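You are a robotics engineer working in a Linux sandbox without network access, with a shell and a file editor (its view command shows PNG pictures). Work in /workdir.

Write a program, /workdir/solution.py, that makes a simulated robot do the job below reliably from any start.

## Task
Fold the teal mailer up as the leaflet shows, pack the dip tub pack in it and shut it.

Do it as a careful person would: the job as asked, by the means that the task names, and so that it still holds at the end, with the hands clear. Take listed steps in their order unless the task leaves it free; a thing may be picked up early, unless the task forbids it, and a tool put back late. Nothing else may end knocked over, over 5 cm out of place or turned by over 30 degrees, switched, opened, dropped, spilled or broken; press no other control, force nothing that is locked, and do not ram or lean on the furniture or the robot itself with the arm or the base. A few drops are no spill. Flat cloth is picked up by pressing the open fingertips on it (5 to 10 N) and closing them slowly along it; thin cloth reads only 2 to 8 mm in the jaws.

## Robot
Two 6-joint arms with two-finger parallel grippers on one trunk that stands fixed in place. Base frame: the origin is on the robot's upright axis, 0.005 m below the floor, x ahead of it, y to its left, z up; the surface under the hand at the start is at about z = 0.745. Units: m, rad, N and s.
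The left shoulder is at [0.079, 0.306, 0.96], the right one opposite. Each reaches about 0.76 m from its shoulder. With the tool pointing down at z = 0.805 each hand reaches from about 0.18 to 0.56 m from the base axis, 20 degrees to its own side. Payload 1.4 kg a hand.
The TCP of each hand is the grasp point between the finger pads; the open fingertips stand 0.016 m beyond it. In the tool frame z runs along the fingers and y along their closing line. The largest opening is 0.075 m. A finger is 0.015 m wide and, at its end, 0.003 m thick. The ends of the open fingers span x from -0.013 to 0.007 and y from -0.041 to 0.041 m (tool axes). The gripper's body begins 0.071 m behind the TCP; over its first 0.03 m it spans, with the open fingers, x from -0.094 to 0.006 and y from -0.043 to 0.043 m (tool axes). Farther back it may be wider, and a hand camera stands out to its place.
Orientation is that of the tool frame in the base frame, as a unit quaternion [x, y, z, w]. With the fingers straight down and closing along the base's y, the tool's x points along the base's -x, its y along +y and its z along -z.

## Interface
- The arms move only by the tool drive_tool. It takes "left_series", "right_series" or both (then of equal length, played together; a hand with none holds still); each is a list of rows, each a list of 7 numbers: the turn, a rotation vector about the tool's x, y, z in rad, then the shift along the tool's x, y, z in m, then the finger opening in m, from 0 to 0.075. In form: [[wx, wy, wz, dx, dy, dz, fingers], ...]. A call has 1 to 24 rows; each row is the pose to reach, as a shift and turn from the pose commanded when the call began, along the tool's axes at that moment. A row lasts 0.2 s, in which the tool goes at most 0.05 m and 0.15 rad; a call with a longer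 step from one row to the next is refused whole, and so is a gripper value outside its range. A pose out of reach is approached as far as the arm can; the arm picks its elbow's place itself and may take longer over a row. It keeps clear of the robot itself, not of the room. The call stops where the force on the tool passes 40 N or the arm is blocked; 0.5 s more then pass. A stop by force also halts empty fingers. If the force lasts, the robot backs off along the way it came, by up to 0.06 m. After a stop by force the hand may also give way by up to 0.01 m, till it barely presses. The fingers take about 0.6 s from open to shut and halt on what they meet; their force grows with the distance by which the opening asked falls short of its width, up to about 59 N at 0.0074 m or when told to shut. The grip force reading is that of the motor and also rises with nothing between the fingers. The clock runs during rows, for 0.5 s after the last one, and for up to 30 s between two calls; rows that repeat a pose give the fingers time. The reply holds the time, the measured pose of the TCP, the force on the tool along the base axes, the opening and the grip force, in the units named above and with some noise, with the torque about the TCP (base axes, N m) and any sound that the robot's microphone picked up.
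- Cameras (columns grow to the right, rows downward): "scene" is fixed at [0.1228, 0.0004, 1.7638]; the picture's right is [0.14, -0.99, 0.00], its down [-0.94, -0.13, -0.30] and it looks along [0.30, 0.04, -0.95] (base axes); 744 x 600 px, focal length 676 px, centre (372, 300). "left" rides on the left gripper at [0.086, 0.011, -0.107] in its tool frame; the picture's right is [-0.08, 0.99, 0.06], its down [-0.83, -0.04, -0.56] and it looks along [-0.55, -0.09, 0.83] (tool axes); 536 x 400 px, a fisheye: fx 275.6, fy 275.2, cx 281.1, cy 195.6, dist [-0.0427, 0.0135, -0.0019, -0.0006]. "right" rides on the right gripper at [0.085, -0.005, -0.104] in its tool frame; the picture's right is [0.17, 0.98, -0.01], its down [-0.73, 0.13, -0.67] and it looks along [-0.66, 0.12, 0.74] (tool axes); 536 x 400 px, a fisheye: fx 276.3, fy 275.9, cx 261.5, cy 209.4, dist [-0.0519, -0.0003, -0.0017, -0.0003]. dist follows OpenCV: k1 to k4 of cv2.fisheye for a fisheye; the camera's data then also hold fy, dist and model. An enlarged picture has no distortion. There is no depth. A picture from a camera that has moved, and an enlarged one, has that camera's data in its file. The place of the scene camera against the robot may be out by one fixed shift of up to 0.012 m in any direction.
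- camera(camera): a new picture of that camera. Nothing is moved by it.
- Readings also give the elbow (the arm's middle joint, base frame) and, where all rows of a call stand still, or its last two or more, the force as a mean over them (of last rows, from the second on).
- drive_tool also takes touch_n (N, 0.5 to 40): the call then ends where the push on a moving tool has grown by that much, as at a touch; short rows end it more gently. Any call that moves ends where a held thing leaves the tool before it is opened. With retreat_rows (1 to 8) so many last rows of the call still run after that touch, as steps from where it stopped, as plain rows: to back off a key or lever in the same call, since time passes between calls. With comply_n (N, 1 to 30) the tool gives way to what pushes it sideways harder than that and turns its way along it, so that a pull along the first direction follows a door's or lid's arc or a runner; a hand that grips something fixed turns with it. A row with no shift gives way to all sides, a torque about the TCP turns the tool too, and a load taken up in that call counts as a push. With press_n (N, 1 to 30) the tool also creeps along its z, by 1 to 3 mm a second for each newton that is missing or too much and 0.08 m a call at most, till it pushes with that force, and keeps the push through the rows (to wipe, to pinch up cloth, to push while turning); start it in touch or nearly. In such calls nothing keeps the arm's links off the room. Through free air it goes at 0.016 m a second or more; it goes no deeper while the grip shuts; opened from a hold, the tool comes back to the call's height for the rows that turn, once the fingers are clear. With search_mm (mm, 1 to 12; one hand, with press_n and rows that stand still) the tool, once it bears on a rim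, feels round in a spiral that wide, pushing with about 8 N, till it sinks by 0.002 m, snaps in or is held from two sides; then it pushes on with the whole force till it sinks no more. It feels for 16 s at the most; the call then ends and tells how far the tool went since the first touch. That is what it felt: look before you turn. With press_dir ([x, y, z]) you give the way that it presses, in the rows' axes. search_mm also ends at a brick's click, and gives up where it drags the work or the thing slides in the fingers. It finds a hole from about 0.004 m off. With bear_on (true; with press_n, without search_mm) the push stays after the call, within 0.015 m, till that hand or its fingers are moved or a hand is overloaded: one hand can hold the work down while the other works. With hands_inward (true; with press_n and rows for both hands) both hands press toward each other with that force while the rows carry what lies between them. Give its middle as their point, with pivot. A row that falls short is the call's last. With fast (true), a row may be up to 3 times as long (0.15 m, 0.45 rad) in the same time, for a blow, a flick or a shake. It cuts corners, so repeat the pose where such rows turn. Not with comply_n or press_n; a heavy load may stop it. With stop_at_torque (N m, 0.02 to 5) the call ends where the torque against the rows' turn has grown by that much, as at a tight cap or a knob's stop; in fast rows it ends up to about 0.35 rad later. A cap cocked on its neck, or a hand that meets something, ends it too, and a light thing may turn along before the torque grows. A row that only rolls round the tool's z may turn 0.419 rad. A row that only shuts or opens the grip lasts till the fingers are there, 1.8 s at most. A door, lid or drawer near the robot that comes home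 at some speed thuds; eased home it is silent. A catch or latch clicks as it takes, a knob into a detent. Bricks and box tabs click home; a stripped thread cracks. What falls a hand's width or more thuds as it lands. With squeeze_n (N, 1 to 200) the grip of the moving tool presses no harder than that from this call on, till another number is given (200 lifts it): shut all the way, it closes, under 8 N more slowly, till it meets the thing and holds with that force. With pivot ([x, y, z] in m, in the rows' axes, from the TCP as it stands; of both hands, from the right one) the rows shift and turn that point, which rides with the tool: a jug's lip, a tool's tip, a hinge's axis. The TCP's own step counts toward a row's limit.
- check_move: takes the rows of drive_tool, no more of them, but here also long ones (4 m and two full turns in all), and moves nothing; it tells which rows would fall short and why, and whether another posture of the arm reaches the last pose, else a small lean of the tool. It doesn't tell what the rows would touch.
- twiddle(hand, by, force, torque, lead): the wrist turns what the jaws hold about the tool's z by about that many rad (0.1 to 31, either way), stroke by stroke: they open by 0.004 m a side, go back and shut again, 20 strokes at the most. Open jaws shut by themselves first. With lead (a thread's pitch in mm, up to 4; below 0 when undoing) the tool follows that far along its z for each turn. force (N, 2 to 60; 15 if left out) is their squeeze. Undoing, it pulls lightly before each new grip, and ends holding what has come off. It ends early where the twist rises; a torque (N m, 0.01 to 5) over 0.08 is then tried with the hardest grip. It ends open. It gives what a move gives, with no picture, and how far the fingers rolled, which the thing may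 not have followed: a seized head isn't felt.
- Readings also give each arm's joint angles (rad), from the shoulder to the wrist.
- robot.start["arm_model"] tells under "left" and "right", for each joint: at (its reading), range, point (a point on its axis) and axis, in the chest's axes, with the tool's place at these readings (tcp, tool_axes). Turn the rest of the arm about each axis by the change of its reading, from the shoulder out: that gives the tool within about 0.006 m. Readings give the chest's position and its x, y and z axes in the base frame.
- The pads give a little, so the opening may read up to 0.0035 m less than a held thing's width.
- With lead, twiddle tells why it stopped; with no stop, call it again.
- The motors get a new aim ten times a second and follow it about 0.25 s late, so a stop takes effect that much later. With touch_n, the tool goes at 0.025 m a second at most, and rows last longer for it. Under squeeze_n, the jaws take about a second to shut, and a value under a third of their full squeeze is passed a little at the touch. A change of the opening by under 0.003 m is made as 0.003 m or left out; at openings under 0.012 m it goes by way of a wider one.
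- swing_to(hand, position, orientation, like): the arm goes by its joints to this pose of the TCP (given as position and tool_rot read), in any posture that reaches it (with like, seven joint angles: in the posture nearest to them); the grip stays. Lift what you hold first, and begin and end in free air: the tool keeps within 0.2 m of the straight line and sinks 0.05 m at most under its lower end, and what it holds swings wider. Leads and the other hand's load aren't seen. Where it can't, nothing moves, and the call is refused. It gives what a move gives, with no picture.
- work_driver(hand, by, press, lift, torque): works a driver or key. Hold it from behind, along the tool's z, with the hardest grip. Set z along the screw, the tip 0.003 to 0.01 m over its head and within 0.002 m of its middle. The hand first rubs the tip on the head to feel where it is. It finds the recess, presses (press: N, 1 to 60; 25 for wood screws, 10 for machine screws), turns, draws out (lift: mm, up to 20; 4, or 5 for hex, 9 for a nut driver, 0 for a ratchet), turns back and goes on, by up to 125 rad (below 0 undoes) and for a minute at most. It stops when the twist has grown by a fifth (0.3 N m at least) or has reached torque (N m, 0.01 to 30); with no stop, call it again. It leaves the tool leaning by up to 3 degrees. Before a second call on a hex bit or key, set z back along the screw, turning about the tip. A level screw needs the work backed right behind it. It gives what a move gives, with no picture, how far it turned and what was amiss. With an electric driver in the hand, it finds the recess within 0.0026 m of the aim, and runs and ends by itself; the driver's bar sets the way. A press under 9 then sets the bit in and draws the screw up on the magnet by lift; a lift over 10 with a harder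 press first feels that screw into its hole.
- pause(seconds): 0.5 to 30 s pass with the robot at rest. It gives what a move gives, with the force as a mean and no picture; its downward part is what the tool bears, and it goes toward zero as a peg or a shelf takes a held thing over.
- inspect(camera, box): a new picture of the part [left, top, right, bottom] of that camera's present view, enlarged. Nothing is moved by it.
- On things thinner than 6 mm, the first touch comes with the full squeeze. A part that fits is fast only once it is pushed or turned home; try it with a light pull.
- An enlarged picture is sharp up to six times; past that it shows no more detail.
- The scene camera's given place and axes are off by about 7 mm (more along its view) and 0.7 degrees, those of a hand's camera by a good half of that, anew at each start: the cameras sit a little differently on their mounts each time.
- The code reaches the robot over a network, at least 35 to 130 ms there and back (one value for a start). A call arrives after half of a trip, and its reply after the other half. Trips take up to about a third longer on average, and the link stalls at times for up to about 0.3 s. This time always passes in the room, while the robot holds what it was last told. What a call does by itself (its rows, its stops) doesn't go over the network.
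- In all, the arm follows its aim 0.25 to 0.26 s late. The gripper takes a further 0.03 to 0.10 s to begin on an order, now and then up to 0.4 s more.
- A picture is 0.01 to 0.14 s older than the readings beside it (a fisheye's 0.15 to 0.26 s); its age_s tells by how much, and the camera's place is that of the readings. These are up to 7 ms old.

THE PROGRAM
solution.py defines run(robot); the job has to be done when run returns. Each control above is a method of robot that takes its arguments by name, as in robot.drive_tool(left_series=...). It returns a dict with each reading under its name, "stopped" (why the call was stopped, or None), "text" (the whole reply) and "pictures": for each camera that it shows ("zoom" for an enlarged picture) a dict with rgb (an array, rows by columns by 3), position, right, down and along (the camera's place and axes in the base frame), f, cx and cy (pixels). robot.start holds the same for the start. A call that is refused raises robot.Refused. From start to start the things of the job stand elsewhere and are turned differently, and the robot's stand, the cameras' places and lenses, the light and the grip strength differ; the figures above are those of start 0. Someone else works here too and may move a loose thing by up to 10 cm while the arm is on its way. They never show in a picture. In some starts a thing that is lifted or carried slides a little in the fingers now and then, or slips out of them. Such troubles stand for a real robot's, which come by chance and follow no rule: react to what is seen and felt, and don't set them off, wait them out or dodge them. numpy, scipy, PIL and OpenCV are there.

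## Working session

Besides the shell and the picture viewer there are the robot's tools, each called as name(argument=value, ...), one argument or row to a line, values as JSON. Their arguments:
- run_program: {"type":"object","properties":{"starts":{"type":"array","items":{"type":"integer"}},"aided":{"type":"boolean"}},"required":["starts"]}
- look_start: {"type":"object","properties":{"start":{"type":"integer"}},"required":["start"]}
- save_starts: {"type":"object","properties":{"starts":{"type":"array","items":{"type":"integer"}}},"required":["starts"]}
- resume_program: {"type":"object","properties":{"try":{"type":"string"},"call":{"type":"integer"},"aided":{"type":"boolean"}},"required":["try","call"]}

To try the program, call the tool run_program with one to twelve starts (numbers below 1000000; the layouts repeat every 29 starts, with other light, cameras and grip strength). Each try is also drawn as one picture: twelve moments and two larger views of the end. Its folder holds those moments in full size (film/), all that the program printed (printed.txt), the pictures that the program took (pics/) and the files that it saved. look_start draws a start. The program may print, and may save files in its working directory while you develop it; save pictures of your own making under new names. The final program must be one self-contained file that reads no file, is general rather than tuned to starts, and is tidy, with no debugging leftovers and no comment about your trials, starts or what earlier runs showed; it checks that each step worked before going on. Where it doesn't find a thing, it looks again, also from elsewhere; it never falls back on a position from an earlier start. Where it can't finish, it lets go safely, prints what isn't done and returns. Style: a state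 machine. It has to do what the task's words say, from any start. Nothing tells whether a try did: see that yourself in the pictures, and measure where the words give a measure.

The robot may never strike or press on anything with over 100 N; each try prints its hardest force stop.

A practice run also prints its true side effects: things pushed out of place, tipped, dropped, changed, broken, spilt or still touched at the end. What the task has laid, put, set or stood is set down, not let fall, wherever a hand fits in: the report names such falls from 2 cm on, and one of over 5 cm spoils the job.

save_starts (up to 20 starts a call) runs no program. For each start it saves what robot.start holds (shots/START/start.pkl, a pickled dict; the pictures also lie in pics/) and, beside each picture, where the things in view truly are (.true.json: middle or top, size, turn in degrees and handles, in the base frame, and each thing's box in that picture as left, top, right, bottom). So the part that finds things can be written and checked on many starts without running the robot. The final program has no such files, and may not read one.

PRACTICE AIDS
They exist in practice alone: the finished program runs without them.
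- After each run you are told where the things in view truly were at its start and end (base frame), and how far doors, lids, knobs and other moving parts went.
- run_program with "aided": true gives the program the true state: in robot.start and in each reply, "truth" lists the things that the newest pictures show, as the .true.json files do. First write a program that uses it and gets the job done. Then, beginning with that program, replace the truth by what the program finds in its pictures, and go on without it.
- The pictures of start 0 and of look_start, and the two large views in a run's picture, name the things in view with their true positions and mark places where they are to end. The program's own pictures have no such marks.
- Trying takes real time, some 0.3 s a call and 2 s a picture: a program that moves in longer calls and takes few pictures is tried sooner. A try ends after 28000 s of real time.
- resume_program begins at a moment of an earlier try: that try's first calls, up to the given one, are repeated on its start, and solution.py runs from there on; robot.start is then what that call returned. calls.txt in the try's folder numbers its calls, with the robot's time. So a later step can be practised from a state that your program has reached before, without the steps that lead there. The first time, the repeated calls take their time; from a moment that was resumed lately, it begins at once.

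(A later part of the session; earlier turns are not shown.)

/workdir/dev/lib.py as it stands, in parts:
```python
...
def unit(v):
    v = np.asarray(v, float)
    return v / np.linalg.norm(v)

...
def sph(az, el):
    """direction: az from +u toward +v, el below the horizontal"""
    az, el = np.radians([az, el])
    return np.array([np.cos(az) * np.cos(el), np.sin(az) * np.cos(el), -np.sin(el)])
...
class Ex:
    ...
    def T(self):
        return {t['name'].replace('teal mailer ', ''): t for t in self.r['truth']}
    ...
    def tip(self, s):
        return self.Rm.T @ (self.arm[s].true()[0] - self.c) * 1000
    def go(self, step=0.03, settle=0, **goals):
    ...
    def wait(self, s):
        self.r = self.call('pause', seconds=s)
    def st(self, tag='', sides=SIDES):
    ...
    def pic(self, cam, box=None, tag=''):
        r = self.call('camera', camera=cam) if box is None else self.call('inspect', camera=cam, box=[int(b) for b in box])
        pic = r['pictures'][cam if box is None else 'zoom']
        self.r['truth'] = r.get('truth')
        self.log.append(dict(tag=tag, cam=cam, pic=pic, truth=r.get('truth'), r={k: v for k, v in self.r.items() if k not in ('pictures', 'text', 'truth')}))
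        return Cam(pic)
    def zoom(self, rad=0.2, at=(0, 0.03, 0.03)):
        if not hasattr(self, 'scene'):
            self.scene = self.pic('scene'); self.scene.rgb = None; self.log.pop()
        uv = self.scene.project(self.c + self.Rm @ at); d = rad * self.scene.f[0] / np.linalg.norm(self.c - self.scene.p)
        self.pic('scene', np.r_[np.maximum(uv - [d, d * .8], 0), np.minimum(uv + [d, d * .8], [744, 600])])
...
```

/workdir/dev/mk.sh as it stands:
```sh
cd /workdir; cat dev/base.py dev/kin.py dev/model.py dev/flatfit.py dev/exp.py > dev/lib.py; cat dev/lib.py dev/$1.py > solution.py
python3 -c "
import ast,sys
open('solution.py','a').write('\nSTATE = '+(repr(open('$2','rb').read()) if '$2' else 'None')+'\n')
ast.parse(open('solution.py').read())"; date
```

resume_program(
  try="015_start1",
  call=10,
  aided=true,
)

```text
start 1: the program ran to its end; ended at 155 s after 102 calls; force stops 0; side effects: tub mailer is still touched; picture: runs/016_start1/film.png
truly, at the start (base frame, m): teal mailer middle [0.304, 0.076, 0.737], turned -93.0 degrees; dip tub pack middle [0.604, -0.197, 0.756], turned 151.0 degrees; teal mailer inside top [0.308, 0.076, 0.738], turned -93.0 degrees; teal mailer left outer wall middle [0.311, 0.199, 0.737], turned to -0.0 degrees (shut 90.0, open 0.0); teal mailer left front ear middle [0.234, 0.195, 0.737], turned to -0.0 degrees (shut 90.0, open 0.0); teal mailer left wall top middle [0.313, 0.229, 0.737], turned to 0.0 degrees (shut 90.0, open 0.0); teal mailer left back ear middle [0.387, 0.187, 0.737], turned to 0.0 degrees (shut 90.0, open 0.0); teal mailer left inner wall middle [0.314, 0.259, 0.737], turned to 0.0 degrees (shut 90.0, open 0.0); teal mailer front wall middle [0.227, 0.08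, 0.737], turned to -0.0 degrees (shut 90.0, open 0.0); teal mailer back wall middle [0.382, 0.072, 0.737], turned to -0.0 degrees (shut 90.0, open 0.0); teal mailer left lid wing middle [0.465, 0.171, 0.737], turned to 0.0 degrees (shut 90.0, open 0.0); teal mailer lid middle [0.459, 0.068, 0.737], turned to -0.0 degrees (shut 90.0, open 0.0); teal mailer right outer wall middle [0.298, -0.047, 0.737], turned to -0.0 degrees (shut 90.0, open 0.0); teal mailer right front ear middle [0.221, -0.035, 0.737], turned to -0.0 degrees (shut 90.0, open 0.0); teal mailer right back ear middle [0.375, -0.043, 0.737], turned to 0.0 degrees (shut 90.0, open 0.0); teal mailer right wall top middle [0.296, -0.077, 0.737], turned to 0.0 degrees (shut 90.0, open 0.0)
truly, at the end (base frame, m): teal mailer middle [0.353, 0.014, 0.737], turned -89.0 degrees; dip tub pack middle [0.604, -0.197, 0.756], turned 151.0 degrees; teal mailer inside top [0.356, 0.014, 0.738], turned -89.0 degrees; teal mailer left outer wall middle [0.351, 0.137, 0.737], turned to 0.0 degrees (shut 90.0, open 0.0); teal mailer right inner wall middle [0.355, -0.169, 0.738], turned to 0.7 degrees (shut 90.0, open 0.0); teal mailer left wall top middle [0.351, 0.167, 0.737], turned to 0.0 degrees (shut 90.0, open 0.0); teal mailer left front ear middle [0.275, 0.128, 0.737], turned to 0.0 degrees (shut 90.0, open 0.0); teal mailer left back ear middle [0.428, 0.13, 0.737], turned to 0.0 degrees (shut 90.0, open 0.0); teal mailer front wall middle [0.275, 0.013, 0.737], turned to 0.0 degrees (shut 90.0, open 0.0); teal mailer right wall top middle [0.354, -0.14, 0.737], turned to 0.5 degrees (shut 90.0, open 0.0); teal mailer left inner wall middle [0.351, 0.197, 0.737], turned to -0.0 degrees (shut 90.0, open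 0.0); teal mailer back wall middle [0.431, 0.015, 0.737], turned to -0.0 degrees (shut 90.0, open 0.0); teal mailer right outer wall middle [0.354, -0.109, 0.737], turned to 0.0 degrees (shut 90.0, open 0.0); teal mailer right back ear middle [0.431, -0.1, 0.737], turned to 0.0 degrees (shut 90.0, open 0.0); teal mailer right front ear middle [0.277, -0.102, 0.737], turned to 0.0 degrees (shut 90.0, open 0.0); teal mailer left lid wing middle [0.507, 0.12, 0.737], turned to 0.0 degrees (shut 90.0, open 0.0)
truly, parts that move: teal mailer left outer wall turns from 90 (shut) to 0 (open) degrees: -0 at the start, -0 to -0 on the way, 0 at the end; teal mailer left front ear turns from 90 (shut) to 0 (open) degrees: -0 at the start, -0 to -0 on the way, 0 at the end; teal mailer left wall top turns from 90 (shut) to 0 (open) degrees: 0 at the start, 0 to 0 on the way, 0 at the end; teal mailer left back ear turns from 90 (shut) to 0 (open) degrees: 0 at the start, 0 to 0 on the way, 0 at the end; teal mailer left inner wall turns from 90 (shut) to 0 (open) degrees: 0 at the start, 0 to 0 on the way, -0 at the end; teal mailer front wall turns from 90 (shut) to 0 (open) degrees: -0 at the start, -0 to -0 on the way, 0 at the end; teal mailer back wall turns from 90 (shut) to 0 (open) degrees: -0 at the start, -0 to -0 on the way, -0 at the end; teal mailer left lid wing turns from 90 (shut) to 0 (open) degrees: 0 at the start, 0 to 0 on the way, 0 at the end
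push t=22 r[204.9 -1.3 -3.2] e[-1 -1 -1] F[-2.9 0.1 -1.8] m[0 0 0]-89/0 
h t=24 r[204.1 -0.9 15.7] e[1 0 -1] F[-3.1 -0.1 1.3] m[0 0 0]-89/0 Ri=4 Ro=6 Rt=4
h t=27 r[193.3 -2.6 32.7] e[-4 -1 1] F[-0.5 0.1 0.2] m[0 0 0]-89/0 Ri=1 Rt=1
a30 t=29 r[169.4 -0.4 40.2] e[-2 -0 0] F[-0.1 -0.0 -0.3] m[0 0 0]-89/0 Ri=1
a45 t=31 r[138.5 0.2 41.3] e[-2 0 1] F[0.2 0.2 -0.0] m[0 0 0]-89/0 Ri=1
a60 t=33 r[118.4 -0.4 36.0] e[-1 -0 1] F[-0.1 0.0 -0.2] m[0 0 0]-89/0 Ri=1
a60 t=34 r[118.4 -0.6 35.0] e[-1 -1 0] F[0.5 -0.1 -0.1] m[0 0 0]-89/0 Ri=1
rel t=38 m[0 0 0]-89/0 Ri=1
wait t=43 m[0 0 0]-89/0 Ri=1
a75 t=49 r[109.5 -0.7 39.2] e[-0 -1 -1] F[0.1 0.3 0.2] m[0 0 0]-89/0 Ri=1
a90 t=50 r[99.1 -0.5 41.2] e[0 -0 -1] F[-0.1 -0.0 -0.2] m[0 0 0]-89/0 Ri=1
rel t=54 m[0 0 0]-89/0 Ri=1
wait t=60 m[0 0 0]-89/0 Ri=1
a105 t=68 r[88.8 -3.7 40.8] e[1 -4 -1] F[-0.4 0.6 -0.1] m[0 0 0]-89/0 Ri=1
a120 t=70 r[77.4 -1.5 37.6] e[-0 -1 -0] F[0.3 0.2 0.2] m[0 0 0]-89/0 Ri=1
rel t=74 m[0 0 0]-89/0 Ri=1
wait t=80 m[0 0 0]-89/0 Ri=1
a135 t=91 r[68.8 -1.0 32.1] e[0 -1 0] F[-0.4 0.2 -0.4] m[0 0 0]-89/0 Ri=1
a150 t=92 r[61.7 -1.8 22.9] e[1 -2 -1] F[-0.3 0.3 -0.2] m[0 0 0]-89/0 Ri=1
rel t=98 m[0 0 0]-89/0 Ri=1
wait t=104 m[0 0 0]-89/0 Ri=1
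a150 t=116 r[61.2 -2.0 23.7] e[0 -2 0] F[0.2 0.1 0.0] m[0 0 0]-89/0 Ri=1
a165 t=117 r[56.3 -1.8 12.9] e[0 -2 -1] F[0.4 -0.1 0.2] m[0 0 0]-89/0 Ri=1
rel t=124 m[0 0 0]-89/0 Ri=1
wait t=129 m[0 0 0]-89/0 Ri=1
wait t=154 m[0 0 0]-89/0 Ri=1
```

```bash
cd /workdir; cat > dev/e7.py <<'E'
def main(b, a, w, H):
    P = b.P
    zl, xl = sph(0,50), [-1,0,0]
    b.go(left=[P([-70,33,40],zl,xl,0),P([-70,33,8])])
    b.go(step=.003,left=P([-70,33,1],F=[0,0,-10]))
    zr, xr = unit([-0.3,0.08,-1]), [1,0,0]
    end = -w-H-3; u=60
    b.go(right=[P([u,end-25,40],zr,xr,0),P([u,end-6,6])])
    b.go(step=.003,right=P([u,end-6,-2],F=[0,0,-1.5])); b.st('down',['right'])
    e = b.tip('right')
    b.go(step=.003,right=[P([e[0],end,e[2]],F=[0,1,-1]),P(F=[0,3,-1])]); b.st('push',['right'])
    e = b.tip('right')
    def at(ang, r):
        t=np.radians(ang); return np.array([u,-w-r*np.cos(t)-3,r*np.sin(t)-2])
    r=-e[1]-w-3
    for ang in (10,20,35,50,60):
        t=np.radians(ang)
        b.go(step=0.004,right=P(at(ang,r),F=[0,3*np.cos(t),-2.5*np.sin(t)])); b.st(f'a{ang}',['right'])
    assert b.T()['front wall']['now']>30
    last=60
    for top in (60,90,120,150,165):
        for ang in range(last+15,top+1,15):
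            b.go(step=0.006,right=P(at(ang,44)))
            if ang>=top-15: b.st(f'a{ang}',['right'])
        b.go(step=0.01,right=[P(at(x,46)) for x in range(top-15,44,-15)]+[P(at(20,66))]); b.st('rel',[]); last=45
        b.wait(5); b.st('wait',[])
        f=b.T()['front wall']['now']
        if top<165:
            b.go(step=0.01,right=[P(at(f,64)-[0,0,5])]); b.go(step=0.004,right=[P(at(x,r)-[0,0,5],F=[0,2,0]) for x in np.linspace(f,max(f,55),4)]); last=max(45,int(f/15)*15)
    b.wait(25); b.st('wait',[]); b.zoom()
E
sh dev/mk.sh e7 runs/015_start1/mark_drag.pkl
```

```text
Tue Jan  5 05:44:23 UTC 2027
```

resume_program(
  try="015_start1",
  call=10,
  aided=true,
)

```text
start 1: the program ran to its end; ended at 32 s after 20 calls; force stops 0; side effects: tub mailer is still touched; picture: runs/017_start1/film.png
truly, at the start (base frame, m): teal mailer middle [0.304, 0.076, 0.737], turned -93.0 degrees; dip tub pack middle [0.604, -0.197, 0.756], turned 151.0 degrees; teal mailer inside top [0.308, 0.076, 0.738], turned -93.0 degrees; teal mailer left outer wall middle [0.311, 0.199, 0.737], turned to -0.0 degrees (shut 90.0, open 0.0); teal mailer left front ear middle [0.234, 0.195, 0.737], turned to -0.0 degrees (shut 90.0, open 0.0); teal mailer left wall top middle [0.313, 0.229, 0.737], turned to 0.0 degrees (shut 90.0, open 0.0); teal mailer left back ear middle [0.387, 0.187, 0.737], turned to 0.0 degrees (shut 90.0, open 0.0); teal mailer left inner wall middle [0.314, 0.259, 0.737], turned to 0.0 degrees (shut 90.0, open 0.0); teal mailer front wall middle [0.227, 0.08, 0.737], turned to -0.0 degrees (shut 90.0, open 0.0); teal mailer back wall middle [0.382, 0.072, 0.737], turned to -0.0 degrees (shut 90.0, open 0.0); teal mailer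 left lid wing middle [0.465, 0.171, 0.737], turned to 0.0 degrees (shut 90.0, open 0.0); teal mailer lid middle [0.459, 0.068, 0.737], turned to -0.0 degrees (shut 90.0, open 0.0); teal mailer right outer wall middle [0.298, -0.047, 0.737], turned to -0.0 degrees (shut 90.0, open 0.0); teal mailer right front ear middle [0.221, -0.035, 0.737], turned to -0.0 degrees (shut 90.0, open 0.0); teal mailer right back ear middle [0.375, -0.043, 0.737], turned to 0.0 degrees (shut 90.0, open 0.0); teal mailer right wall top middle [0.296, -0.077, 0.737], turned to 0.0 degrees (shut 90.0, open 0.0)
truly, at the end (base frame, m): teal mailer middle [0.356, 0.013, 0.737], turned -88.0 degrees; dip tub pack middle [0.604, -0.197, 0.756], turned 151.0 degrees; teal mailer inside top [0.36, 0.013, 0.738], turned -88.0 degrees; teal mailer left outer wall middle [0.351, 0.136, 0.737], turned to 0.0 degrees (shut 90.0, open 0.0); teal mailer left back ear middle [0.428, 0.131, 0.737], turned to 0.0 degrees (shut 90.0, open 0.0); teal mailer left wall top middle [0.349, 0.166, 0.737], turned to 0.0 degrees (shut 90.0, open 0.0); teal mailer right front ear middle [0.284, -0.105, 0.737], turned to 0.0 degrees (shut 90.0, open 0.0); teal mailer front wall middle [0.278, 0.01, 0.737], turned to 0.1 degrees (shut 90.0, open 0.0); teal mailer back wall middle [0.434, 0.017, 0.737], turned to 0.0 degrees (shut 90.0, open 0.0); teal mailer left inner wall middle [0.348, 0.196, 0.737], turned to -0.0 degrees (shut 90.0, open 0.0); teal mailer left front ear middle [0.274, 0.125, 0.737], turned to 0.0 degrees (shut 90.0, open 0.0); teal mailer right outer wall middle [0.361, -0.11, 0.737], turned to 0.0 degrees (shut 90.0, open 0.0); teal mailer left lid wing middle [0.506, 0.124, 0.737], turned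 to 0.0 degrees (shut 90.0, open 0.0); teal mailer right wall top middle [0.363, -0.14, 0.737], turned to 0.0 degrees (shut 90.0, open 0.0); teal mailer lid middle [0.51, 0.02, 0.737], turned to -0.0 degrees (shut 90.0, open 0.0); teal mailer right inner wall middle [0.364, -0.17, 0.737], turned to 0.0 degrees (shut 90.0, open 0.0)
truly, parts that move: teal mailer left outer wall turns from 90 (shut) to 0 (open) degrees: -0 at the start, -0 to -0 on the way, 0 at the end; teal mailer left front ear turns from 90 (shut) to 0 (open) degrees: -0 at the start, -0 to -0 on the way, 0 at the end; teal mailer left wall top turns from 90 (shut) to 0 (open) degrees: 0 at the start, 0 to 0 on the way, 0 at the end; teal mailer left back ear turns from 90 (shut) to 0 (open) degrees: 0 at the start, 0 to 0 on the way, 0 at the end; teal mailer left inner wall turns from 90 (shut) to 0 (open) degrees: 0 at the start, 0 to 0 on the way, -0 at the end; teal mailer front wall turns from 90 (shut) to 0 (open) degrees: -0 at the start, -0 to 0.1 on the way, 0.1 at the end; teal mailer back wall turns from 90 (shut) to 0 (open) degrees: -0 at the start, -0 to -0 on the way, 0 at the end; teal mailer left lid wing turns from 90 (shut) to 0 (open) degrees: 0 at the start, 0 to 0 on the way, 0 at the end
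down t=23 r[63.0 -116.2 -2.2] e[3 -2 -0] F[-0.6 0.4 -2.7] m[0 0 0]-89/0 
push t=24 r[63.6 -109.2 -2.1] e[1 -1 0] F[-0.5 3.4 -2.5] m[0 0 0]-89/0 
a10 t=26 r[55.5 -93.2 11.6] e[-4 15 4] F[-0.5 0.9 -1.6] m[1 3 0]-87/0 
a20 t=28 r[55.3 -90.6 18.8] e[-5 15 2] F[0.3 -0.0 1.1] m[1 3 0]-87/0 
a35 t=29 r[57.3 -86.0 30.5] e[-3 13 1] F[0.4 -0.5 1.8] m[1 3 0]-87/0 
a50 t=31 r[59.3 -80.4 39.0] e[-1 9 -1] F[0.4 -0.4 1.5] m[1 3 0]-88/0 
a60 t=32 r[60.1 -75.9 44.4] e[0 6 -1] F[0.2 -0.0 0.2] m[1 3 0]-88/0 
ERR AssertionError() [359, 383] assert b.T()['front wall']['now']>30
```

```bash
cd /workdir
cat > dev/e7.py <<'E'
def main(b, a, w, H):
    P = b.P
    zl, xl = sph(0,50), [-1,0,0]
    b.go(left=[P([-80,0,40],zl,xl,0),P([-80,0,8])])
    b.go(step=.003,left=P([-80,0,1],F=[0,0,-10]))
    zr, xr = sph(180,82), [0,-1,0]
    end = a+2*H+2
    b.go(right=[P([end+25,0,40],zr,xr,0),P([end+8,0,5])])
    b.go(step=.003,right=P([end+8,0,-2.5],F=[0,0,-1.5]))
    b.go(step=.003,right=[P([end,0,-2.5],F=[-1,0,-1.5]),P(F=[-3,0,-1.5])]); b.st('push',['right'])
    e = b.tip('right')
    b.go(step=0.003,right=[P(e+[0,0,2],F=[-3,0,0]),P(e+[-2,0,20],F=[-3,0,0])]); b.st(f'h',['right'])
    for d,h,f in ((10,38,3),(25,50,3),(45,52,2),(70,50,1),(90,47,1)):
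        b.go(step=0.004,right=[P(e+[-d,0,h],F=[-f,0,0])]); b.st(f'h',['right'])
    assert b.T()['right outer wall']['now']>10
    def at(ang, r):
        t=np.radians(ang); return np.array([a+r*np.cos(t),0,r*np.sin(t)-3*np.cos(t)])
    last=60
    for top in (60,90,120,150):
        for ang in range(last+15,top+1,15):
            b.go(step=0.006,right=P(at(ang,42),sph(180,50),xr))
            if ang>=top-15: b.st(f'a{ang}',['right'])
        b.pic('right')
        b.go(step=0.01,right=[P(at(x,42),sph(180,40),xr) for x in range(top-15,44,-15)]+[P(at(20,80),sph(180,30),xr),P(at(8,100))]); b.st('rel',[]); last=45
        b.wait(5); b.st('wait',[])
        b.go(step=0.01,right=[P(at(20,80)),P(at(45,45))]); 
    b.go(right=P([end+30,0,30])); b.wait(20); b.st('wait',[]); b.zoom()
E
sh dev/mk.sh e7 runs/015_start1/mark_drag.pkl
```

```text
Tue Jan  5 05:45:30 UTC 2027
```

resume_program(
  try="015_start1",
  call=10,
  aided=true,
)

```text
start 1: the program ran to its end; ended at 34 s after 22 calls; force stops 0; side effects: tub mailer is still touched; picture: runs/018_start1/film.png
truly, at the start (base frame, m): teal mailer middle [0.304, 0.076, 0.737], turned -93.0 degrees; dip tub pack middle [0.604, -0.197, 0.756], turned 151.0 degrees; teal mailer inside top [0.308, 0.076, 0.738], turned -93.0 degrees; teal mailer left outer wall middle [0.311, 0.199, 0.737], turned to -0.0 degrees (shut 90.0, open 0.0); teal mailer left front ear middle [0.234, 0.195, 0.737], turned to -0.0 degrees (shut 90.0, open 0.0); teal mailer left wall top middle [0.313, 0.229, 0.737], turned to 0.0 degrees (shut 90.0, open 0.0); teal mailer left back ear middle [0.387, 0.187, 0.737], turned to 0.0 degrees (shut 90.0, open 0.0); teal mailer left inner wall middle [0.314, 0.259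, 0.737], turned to 0.0 degrees (shut 90.0, open 0.0); teal mailer front wall middle [0.227, 0.08, 0.737], turned to -0.0 degrees (shut 90.0, open 0.0); teal mailer back wall middle [0.382, 0.072, 0.737], turned to -0.0 degrees (shut 90.0, open 0.0); teal mailer left lid wing middle [0.465, 0.171, 0.737], turned to 0.0 degrees (shut 90.0, open 0.0); teal mailer lid middle [0.459, 0.068, 0.737], turned to -0.0 degrees (shut 90.0, open 0.0); teal mailer right outer wall middle [0.298, -0.047, 0.737], turned to -0.0 degrees (shut 90.0, open 0.0); teal mailer right front ear middle [0.221, -0.035, 0.737], turned to -0.0 degrees (shut 90.0, open 0.0); teal mailer right back ear middle [0.375, -0.043, 0.737], turned to 0.0 degrees (shut 90.0, open 0.0); teal mailer right wall top middle [0.296, -0.077, 0.737], turned to 0.0 degrees (shut 90.0, open 0.0)
truly, at the end (base frame, m): teal mailer middle [0.353, 0.014, 0.737], turned -89.0 degrees; dip tub pack middle [0.604, -0.197, 0.756], turned 151.0 degrees; teal mailer inside top [0.356, 0.014, 0.738], turned -89.0 degrees; teal mailer left outer wall middle [0.351, 0.138, 0.737], turned to 0.0 degrees (shut 90.0, open 0.0); teal mailer right outer wall middle [0.354, -0.109, 0.737], turned to 0.6 degrees (shut 90.0, open 0.0); teal mailer left wall top middle [0.351, 0.168, 0.737], turned to 0.0 degrees (shut 90.0, open 0.0); teal mailer right wall top middle [0.354, -0.139, 0.738], turned to -0.4 degrees (shut 90.0, open 0.0); teal mailer left front ear middle [0.275, 0.129, 0.737], turned to 0.0 degrees (shut 90.0, open 0.0); teal mailer right inner wall middle [0.355, -0.169, 0.738], turned to -0.2 degrees (shut 90.0, open 0.0); teal mailer left back ear middle [0.428, 0.13, 0.737], turned to 0.0 degrees (shut 90.0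, open 0.0); teal mailer right back ear middle [0.431, -0.1, 0.737], turned to 0.0 degrees (shut 90.0, open 0.0); teal mailer left inner wall middle [0.351, 0.198, 0.737], turned to -0.0 degrees (shut 90.0, open 0.0); teal mailer right front ear middle [0.277, -0.101, 0.737], turned to 0.0 degrees (shut 90.0, open 0.0); teal mailer front wall middle [0.275, 0.014, 0.737], turned to 0.0 degrees (shut 90.0, open 0.0); teal mailer back wall middle [0.431, 0.015, 0.737], turned to 0.0 degrees (shut 90.0, open 0.0); teal mailer left lid wing middle [0.507, 0.12, 0.737], turned to 0.0 degrees (shut 90.0, open 0.0)
truly, parts that move: teal mailer left outer wall turns from 90 (shut) to 0 (open) degrees: -0 at the start, -0 to -0 on the way, 0 at the end; teal mailer left front ear turns from 90 (shut) to 0 (open) degrees: -0 at the start, -0 to -0 on the way, 0 at the end; teal mailer left wall top turns from 90 (shut) to 0 (open) degrees: 0 at the start, 0 to 0 on the way, 0 at the end; teal mailer left back ear turns from 90 (shut) to 0 (open) degrees: 0 at the start, 0 to 0 on the way, 0 at the end; teal mailer left inner wall turns from 90 (shut) to 0 (open) degrees: 0 at the start, 0 to 0 on the way, -0 at the end; teal mailer front wall turns from 90 (shut) to 0 (open) degrees: -0 at the start, -0 to -0 on the way, 0 at the end; teal mailer back wall turns from 90 (shut) to 0 (open) degrees: -0 at the start, -0 to -0 on the way, 0 at the end; teal mailer left lid wing turns from 90 (shut) to 0 (open) degrees: 0 at the start, 0 to 0 on the way, 0 at the end
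push t=22 r[205.3 -0.5 -3.5] e[-0 -0 -1] F[-3.0 0.0 -1.7] m[0 0 0]-89/0 
h t=24 r[203.8 -0.8 15.3] e[0 -0 -1] F[-2.8 0.0 0.9] m[0 0 0]-89/0 Ri=3 Ro=6 Rt=4
h t=26 r[197.9 -0.4 34.2] e[3 0 -0] F[-3.7 -0.2 -0.8] m[0 0 0]-89/0 Ri=9 Ro=10 Rt=10
h t=28 r[166.9 1.5 48.3] e[-13 2 2] F[-0.1 -0.0 -0.2] m[0 0 0]-89/0 Ro=1
h t=30 r[150.5 2.3 50.7] e[-10 3 2] F[0.1 -0.0 -0.1] m[0 0 0]-89/0 Ro=1
h t=32 r[130.9 -0.5 46.6] e[-4 -0 0] F[0.1 0.1 0.9] m[0 0 0]-89/0 Ro=1
h t=34 r[110.9 -0.1 44.2] e[-4 0 1] F[0.0 0.0 0.5] m[0 0 0]-89/0 Ro=1
ERR AssertionError() [359, 379] assert b.T()['right outer wall']['now']>10
```

```bash
cd /workdir && ls && ls dev runs && cat dev/base.py dev/kin.py dev/model.py
```

```text
dev
pics
runs
shots
solution.py
start0
view
dev:
base.py
e1.py
e2.py
e3.py
e4.py
e5.py
e6.py
e7.py
exp.py
flatfit.py
kin.py
lib.py
mk.sh
model.py
mont.py

runs:
003_start0
004_start3
005_start1
006_start1
006_start23
006_start3
007_start1
008_start1
008_start34
009_start1
010_start1
011_start1
012_start1
013_start1
014_start1
015_start1
016_start1
017_start1
018_start1
import pickle
import numpy as np
import cv2
from scipy.spatial.transform import Rotation as Rot
np.set_printoptions(precision=4, suppress=True, linewidth=200)
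SIDES = ('left', 'right')

def unit(v):
    v = np.asarray(v, float)
    return v / np.linalg.norm(v)

def rotv(v):
    return Rot.from_rotvec(v).as_matrix()

def logR(R):
    return Rot.from_matrix(R).as_rotvec()

def tool_frame(z, x):
    z = unit(z)
    x = unit(np.asarray(x, float) - z * np.dot(x, z))
    return np.column_stack([x, np.cross(z, x), z])

def skew(a):
    return np.array([[0, -a[2], a[1]], [a[2], 0, -a[0]], [-a[1], a[0], 0]])

class Kin:
    """Kinematics of one arm, in the base frame."""
    USED = [0, 1, 3, 4, 5, 6]
    def __init__(self, start, side):
        m = start['arm_model'][side]
        C, c = np.array(start['chest axes']).T, np.array(start['chest position'])
        self.q0 = np.array(m['at'])[self.USED]
        self.lo, self.hi = np.array(m['range'])[self.USED].T
        self.pts = np.array(m['point'])[self.USED] @ C.T + c
        self.axes = np.array([unit(C @ m['axis'][i]) for i in self.USED])
        self.K = [skew(a) for a in self.axes]
        self.K2 = [k @ k for k in self.K]
        self.tcp = C @ m['tcp'] + c
        self.R0 = Rot.from_matrix(C @ np.array(m['tool_axes']).T).as_matrix()
    def frames(self, q):
        R, t, pts, axes = np.eye(3), np.zeros(3), np.zeros((6, 3)), np.zeros((6, 3))
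        for i in range(6):
            pts[i], axes[i] = R @ self.pts[i] + t, R @ self.axes[i]
            d = q[i] - self.q0[i]
            R = R @ (np.eye(3) + np.sin(d) * self.K[i] + (1 - np.cos(d)) * self.K2[i])
            t = pts[i] - R @ self.pts[i]
        return R @ self.tcp + t, R @ self.R0, pts, axes
    def fk(self, q):
        return self.frames(q)[:2]
    def jac(self, q):
        p, R, pts, axes = self.frames(q)
        return p, R, np.vstack([np.cross(axes, p - pts).T, axes.T])
    def ik(self, p, R, q, margin=0.03):
        q = np.array(q, float)
        for _ in range(40):
            pc, Rc, J = self.jac(q)
            e = np.r_[p - pc, 0.2 * logR(R @ Rc.T)]
            if np.linalg.norm(e) < 2e-5:
                break
            J[3:] *= 0.2
            dq = J.T @ np.linalg.solve(J @ J.T + 1e-5 * np.eye(6), e)
            q = np.clip(q + dq * min(1, 0.4 / np.abs(dq).max()), self.lo + margin, self.hi - margin)
        return q, np.linalg.norm(e)

class Cam:
    def __init__(self, pic):
        self.rgb = pic.get('rgb')
        self.p = np.array(pic['position'], float)
        self.R = Rot.from_matrix(np.column_stack([pic['right'], pic['down'], pic['along']])).as_matrix()
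        self.f = np.array([pic['f'], pic.get('fy', pic['f'])], float)
        self.c = np.array([pic['cx'], pic['cy']], float) - 0.5
        self.k = np.array(pic['dist'], float) if pic.get('model') == 'fisheye' else None
    def local_project(self, X):
        if self.k is None:
            return X[..., :2] / np.maximum(X[..., 2:], 1e-3) * self.f + self.c
        r = np.hypot(X[..., 0], X[..., 1]) + 1e-12
        th = np.arctan2(r, X[..., 2])
        t2 = np.minimum(th, 1.4) ** 2
        d = th * (1 + t2 * (self.k[0] + t2 * (self.k[1] + t2 * (self.k[2] + t2 * self.k[3]))))
        return X[..., :2] * (d / r)[..., None] * self.f + self.c
    def project(self, P):
        return self.local_project((np.asarray(P, float) - self.p) @ self.R)
    def local_rays(self, uv):
        m = (np.asarray(uv, float) - self.c) / self.f
        if self.k is None:
            v = np.concatenate([m, np.ones_like(m[..., :1])], -1)
            return v / np.linalg.norm(v, axis=-1, keepdims=True)
        d = np.linalg.norm(m, axis=-1) + 1e-12
        th = d.copy()
        for _ in range(12):
            t2 = np.minimum(th, 1.4) ** 2
            th = d / (1 + t2 * (self.k[0] + t2 * (self.k[1] + t2 * (self.k[2] + t2 * self.k[3]))))
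        return np.concatenate([m * (np.sin(th) / d)[..., None], np.cos(th)[..., None]], -1)
    def rays(self, uv):
        return self.local_rays(uv) @ self.R.T
    def on_plane(self, uv, z):
        d = self.rays(uv)
        return self.p + d * ((z - self.p[2]) / d[..., 2])[..., None]

CARD = 0.003
RIM = 0.0066

def panels(L, W, H):
    """name -> (parent, hinge point, hinge axis, outline), in the flat blank's axes (u right, v to the lid)."""
    a, b = L / 2, W / 2
    ear, lid, wing, flap = b - 0.0045, W - 0.003, H - 0.0097, H - 0.006
    e, l, t, top = a - 0.003, a - 0.0107, a - 0.0157, b + H
    r = 0.42 * flap
    arc = [(t - r + r * np.cos(x), top + lid + flap - r + r * np.sin(x)) for x in np.radians([0, 22.5, 45, 67.5, 90])]
    notch = [(0.011 * np.cos(x), -top + 0.011 * np.sin(x)) for x in np.radians([180, 135, 90, 45, 0])]
    P = {'floor': (None, None, None, [(-a, -b), (a, -b), (a, b), (-a, b)]),
         'front': ('floor', (0, -b), (-1, 0), [(-e, -top), *notch, (e, -top), (e, -b), (-e, -b)]),
         'back': ('floor', (0, b), (1, 0), [(-e, b), (e, b), (e, top), (-e, top)]),
         'lid': ('back', (0, top), (1, 0), [(-l, top), (l, top), (l, top + lid), (-l, top + lid)]),
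         'flap': ('lid', (0, top + lid), (1, 0), [(-t, top + lid), (t, top + lid), *arc, *[(-x, y) for x, y in arc[::-1]]])}
    for side, s in (('left', -1), ('right', 1)):
        def add(name, parent, at, outline, flip=1):
            pts = [(s * x, flip * y) for x, y in outline]
            P[side + ' ' + name] = (parent, (s * at, 0), (0, -s), pts if s * flip > 0 else pts[::-1])
        shape = [(e, b + 0.003), (e + ear - 0.004, b + 0.003), (e + ear, b + 0.007), (e + ear, b + 0.705 * H), (e + ear / 2, top - 0.0035), (e, top - 0.0015)]
        add('front ear', 'front', e, shape, -1)
        add('back ear', 'back', e, shape)
        add('outer', 'floor', a, [(a, -b - 0.0013), (a + H, -b - 0.0013), (a + H, b + 0.0013), (a, b + 0.0013)])
        i, end = a + H + RIM, a + 2 * H + RIM - 0.0012
        add('rim', side + ' outer', a + H, [(a + H, -b + 0.0027), (i, -b + 0.003), (i, b - 0.003), (a + H, b - 0.0027)])
        add('inner', side + ' rim', i, [(i, -b + 0.003), (end, -b + 0.0058), (end, b - 0.0058), (i, b - 0.003)])
        add('wing', 'lid', l, [(l, top + 0.0025), (l + 0.15 * wing, top + 0.0035), (l + 0.45 * wing, top + 0.11 * lid), (l + 0.7 * wing, top + 0.23 * lid),
                               (l + wing, top + 0.445 * lid), (l + wing, top + lid - 0.0245), (l, top + lid - 0.007)])
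    return P

def panel_frames(P, angles):
    F = {}
    for name, (parent, at, axis, _) in P.items():
        if parent is None:
            F[name] = (np.eye(3), np.zeros(3))
            continue
        R0, t0 = F[parent]
        at = np.array([*at, 0.0])
        ang = np.radians(angles.get(name, 0.0))
        K = skew([*axis, 0.0])
        R = R0 @ (np.eye(3) + np.sin(ang) * K + (1 - np.cos(ang)) * K @ K)
        F[name] = (R, R0 @ at + t0 - R @ at)
    return F

def tealness(rgb):
    x = rgb.astype(np.float32)
    gb = (x[..., 1] + x[..., 2]) / 2
    return (gb - x[..., 0]) / (gb + 12)
```

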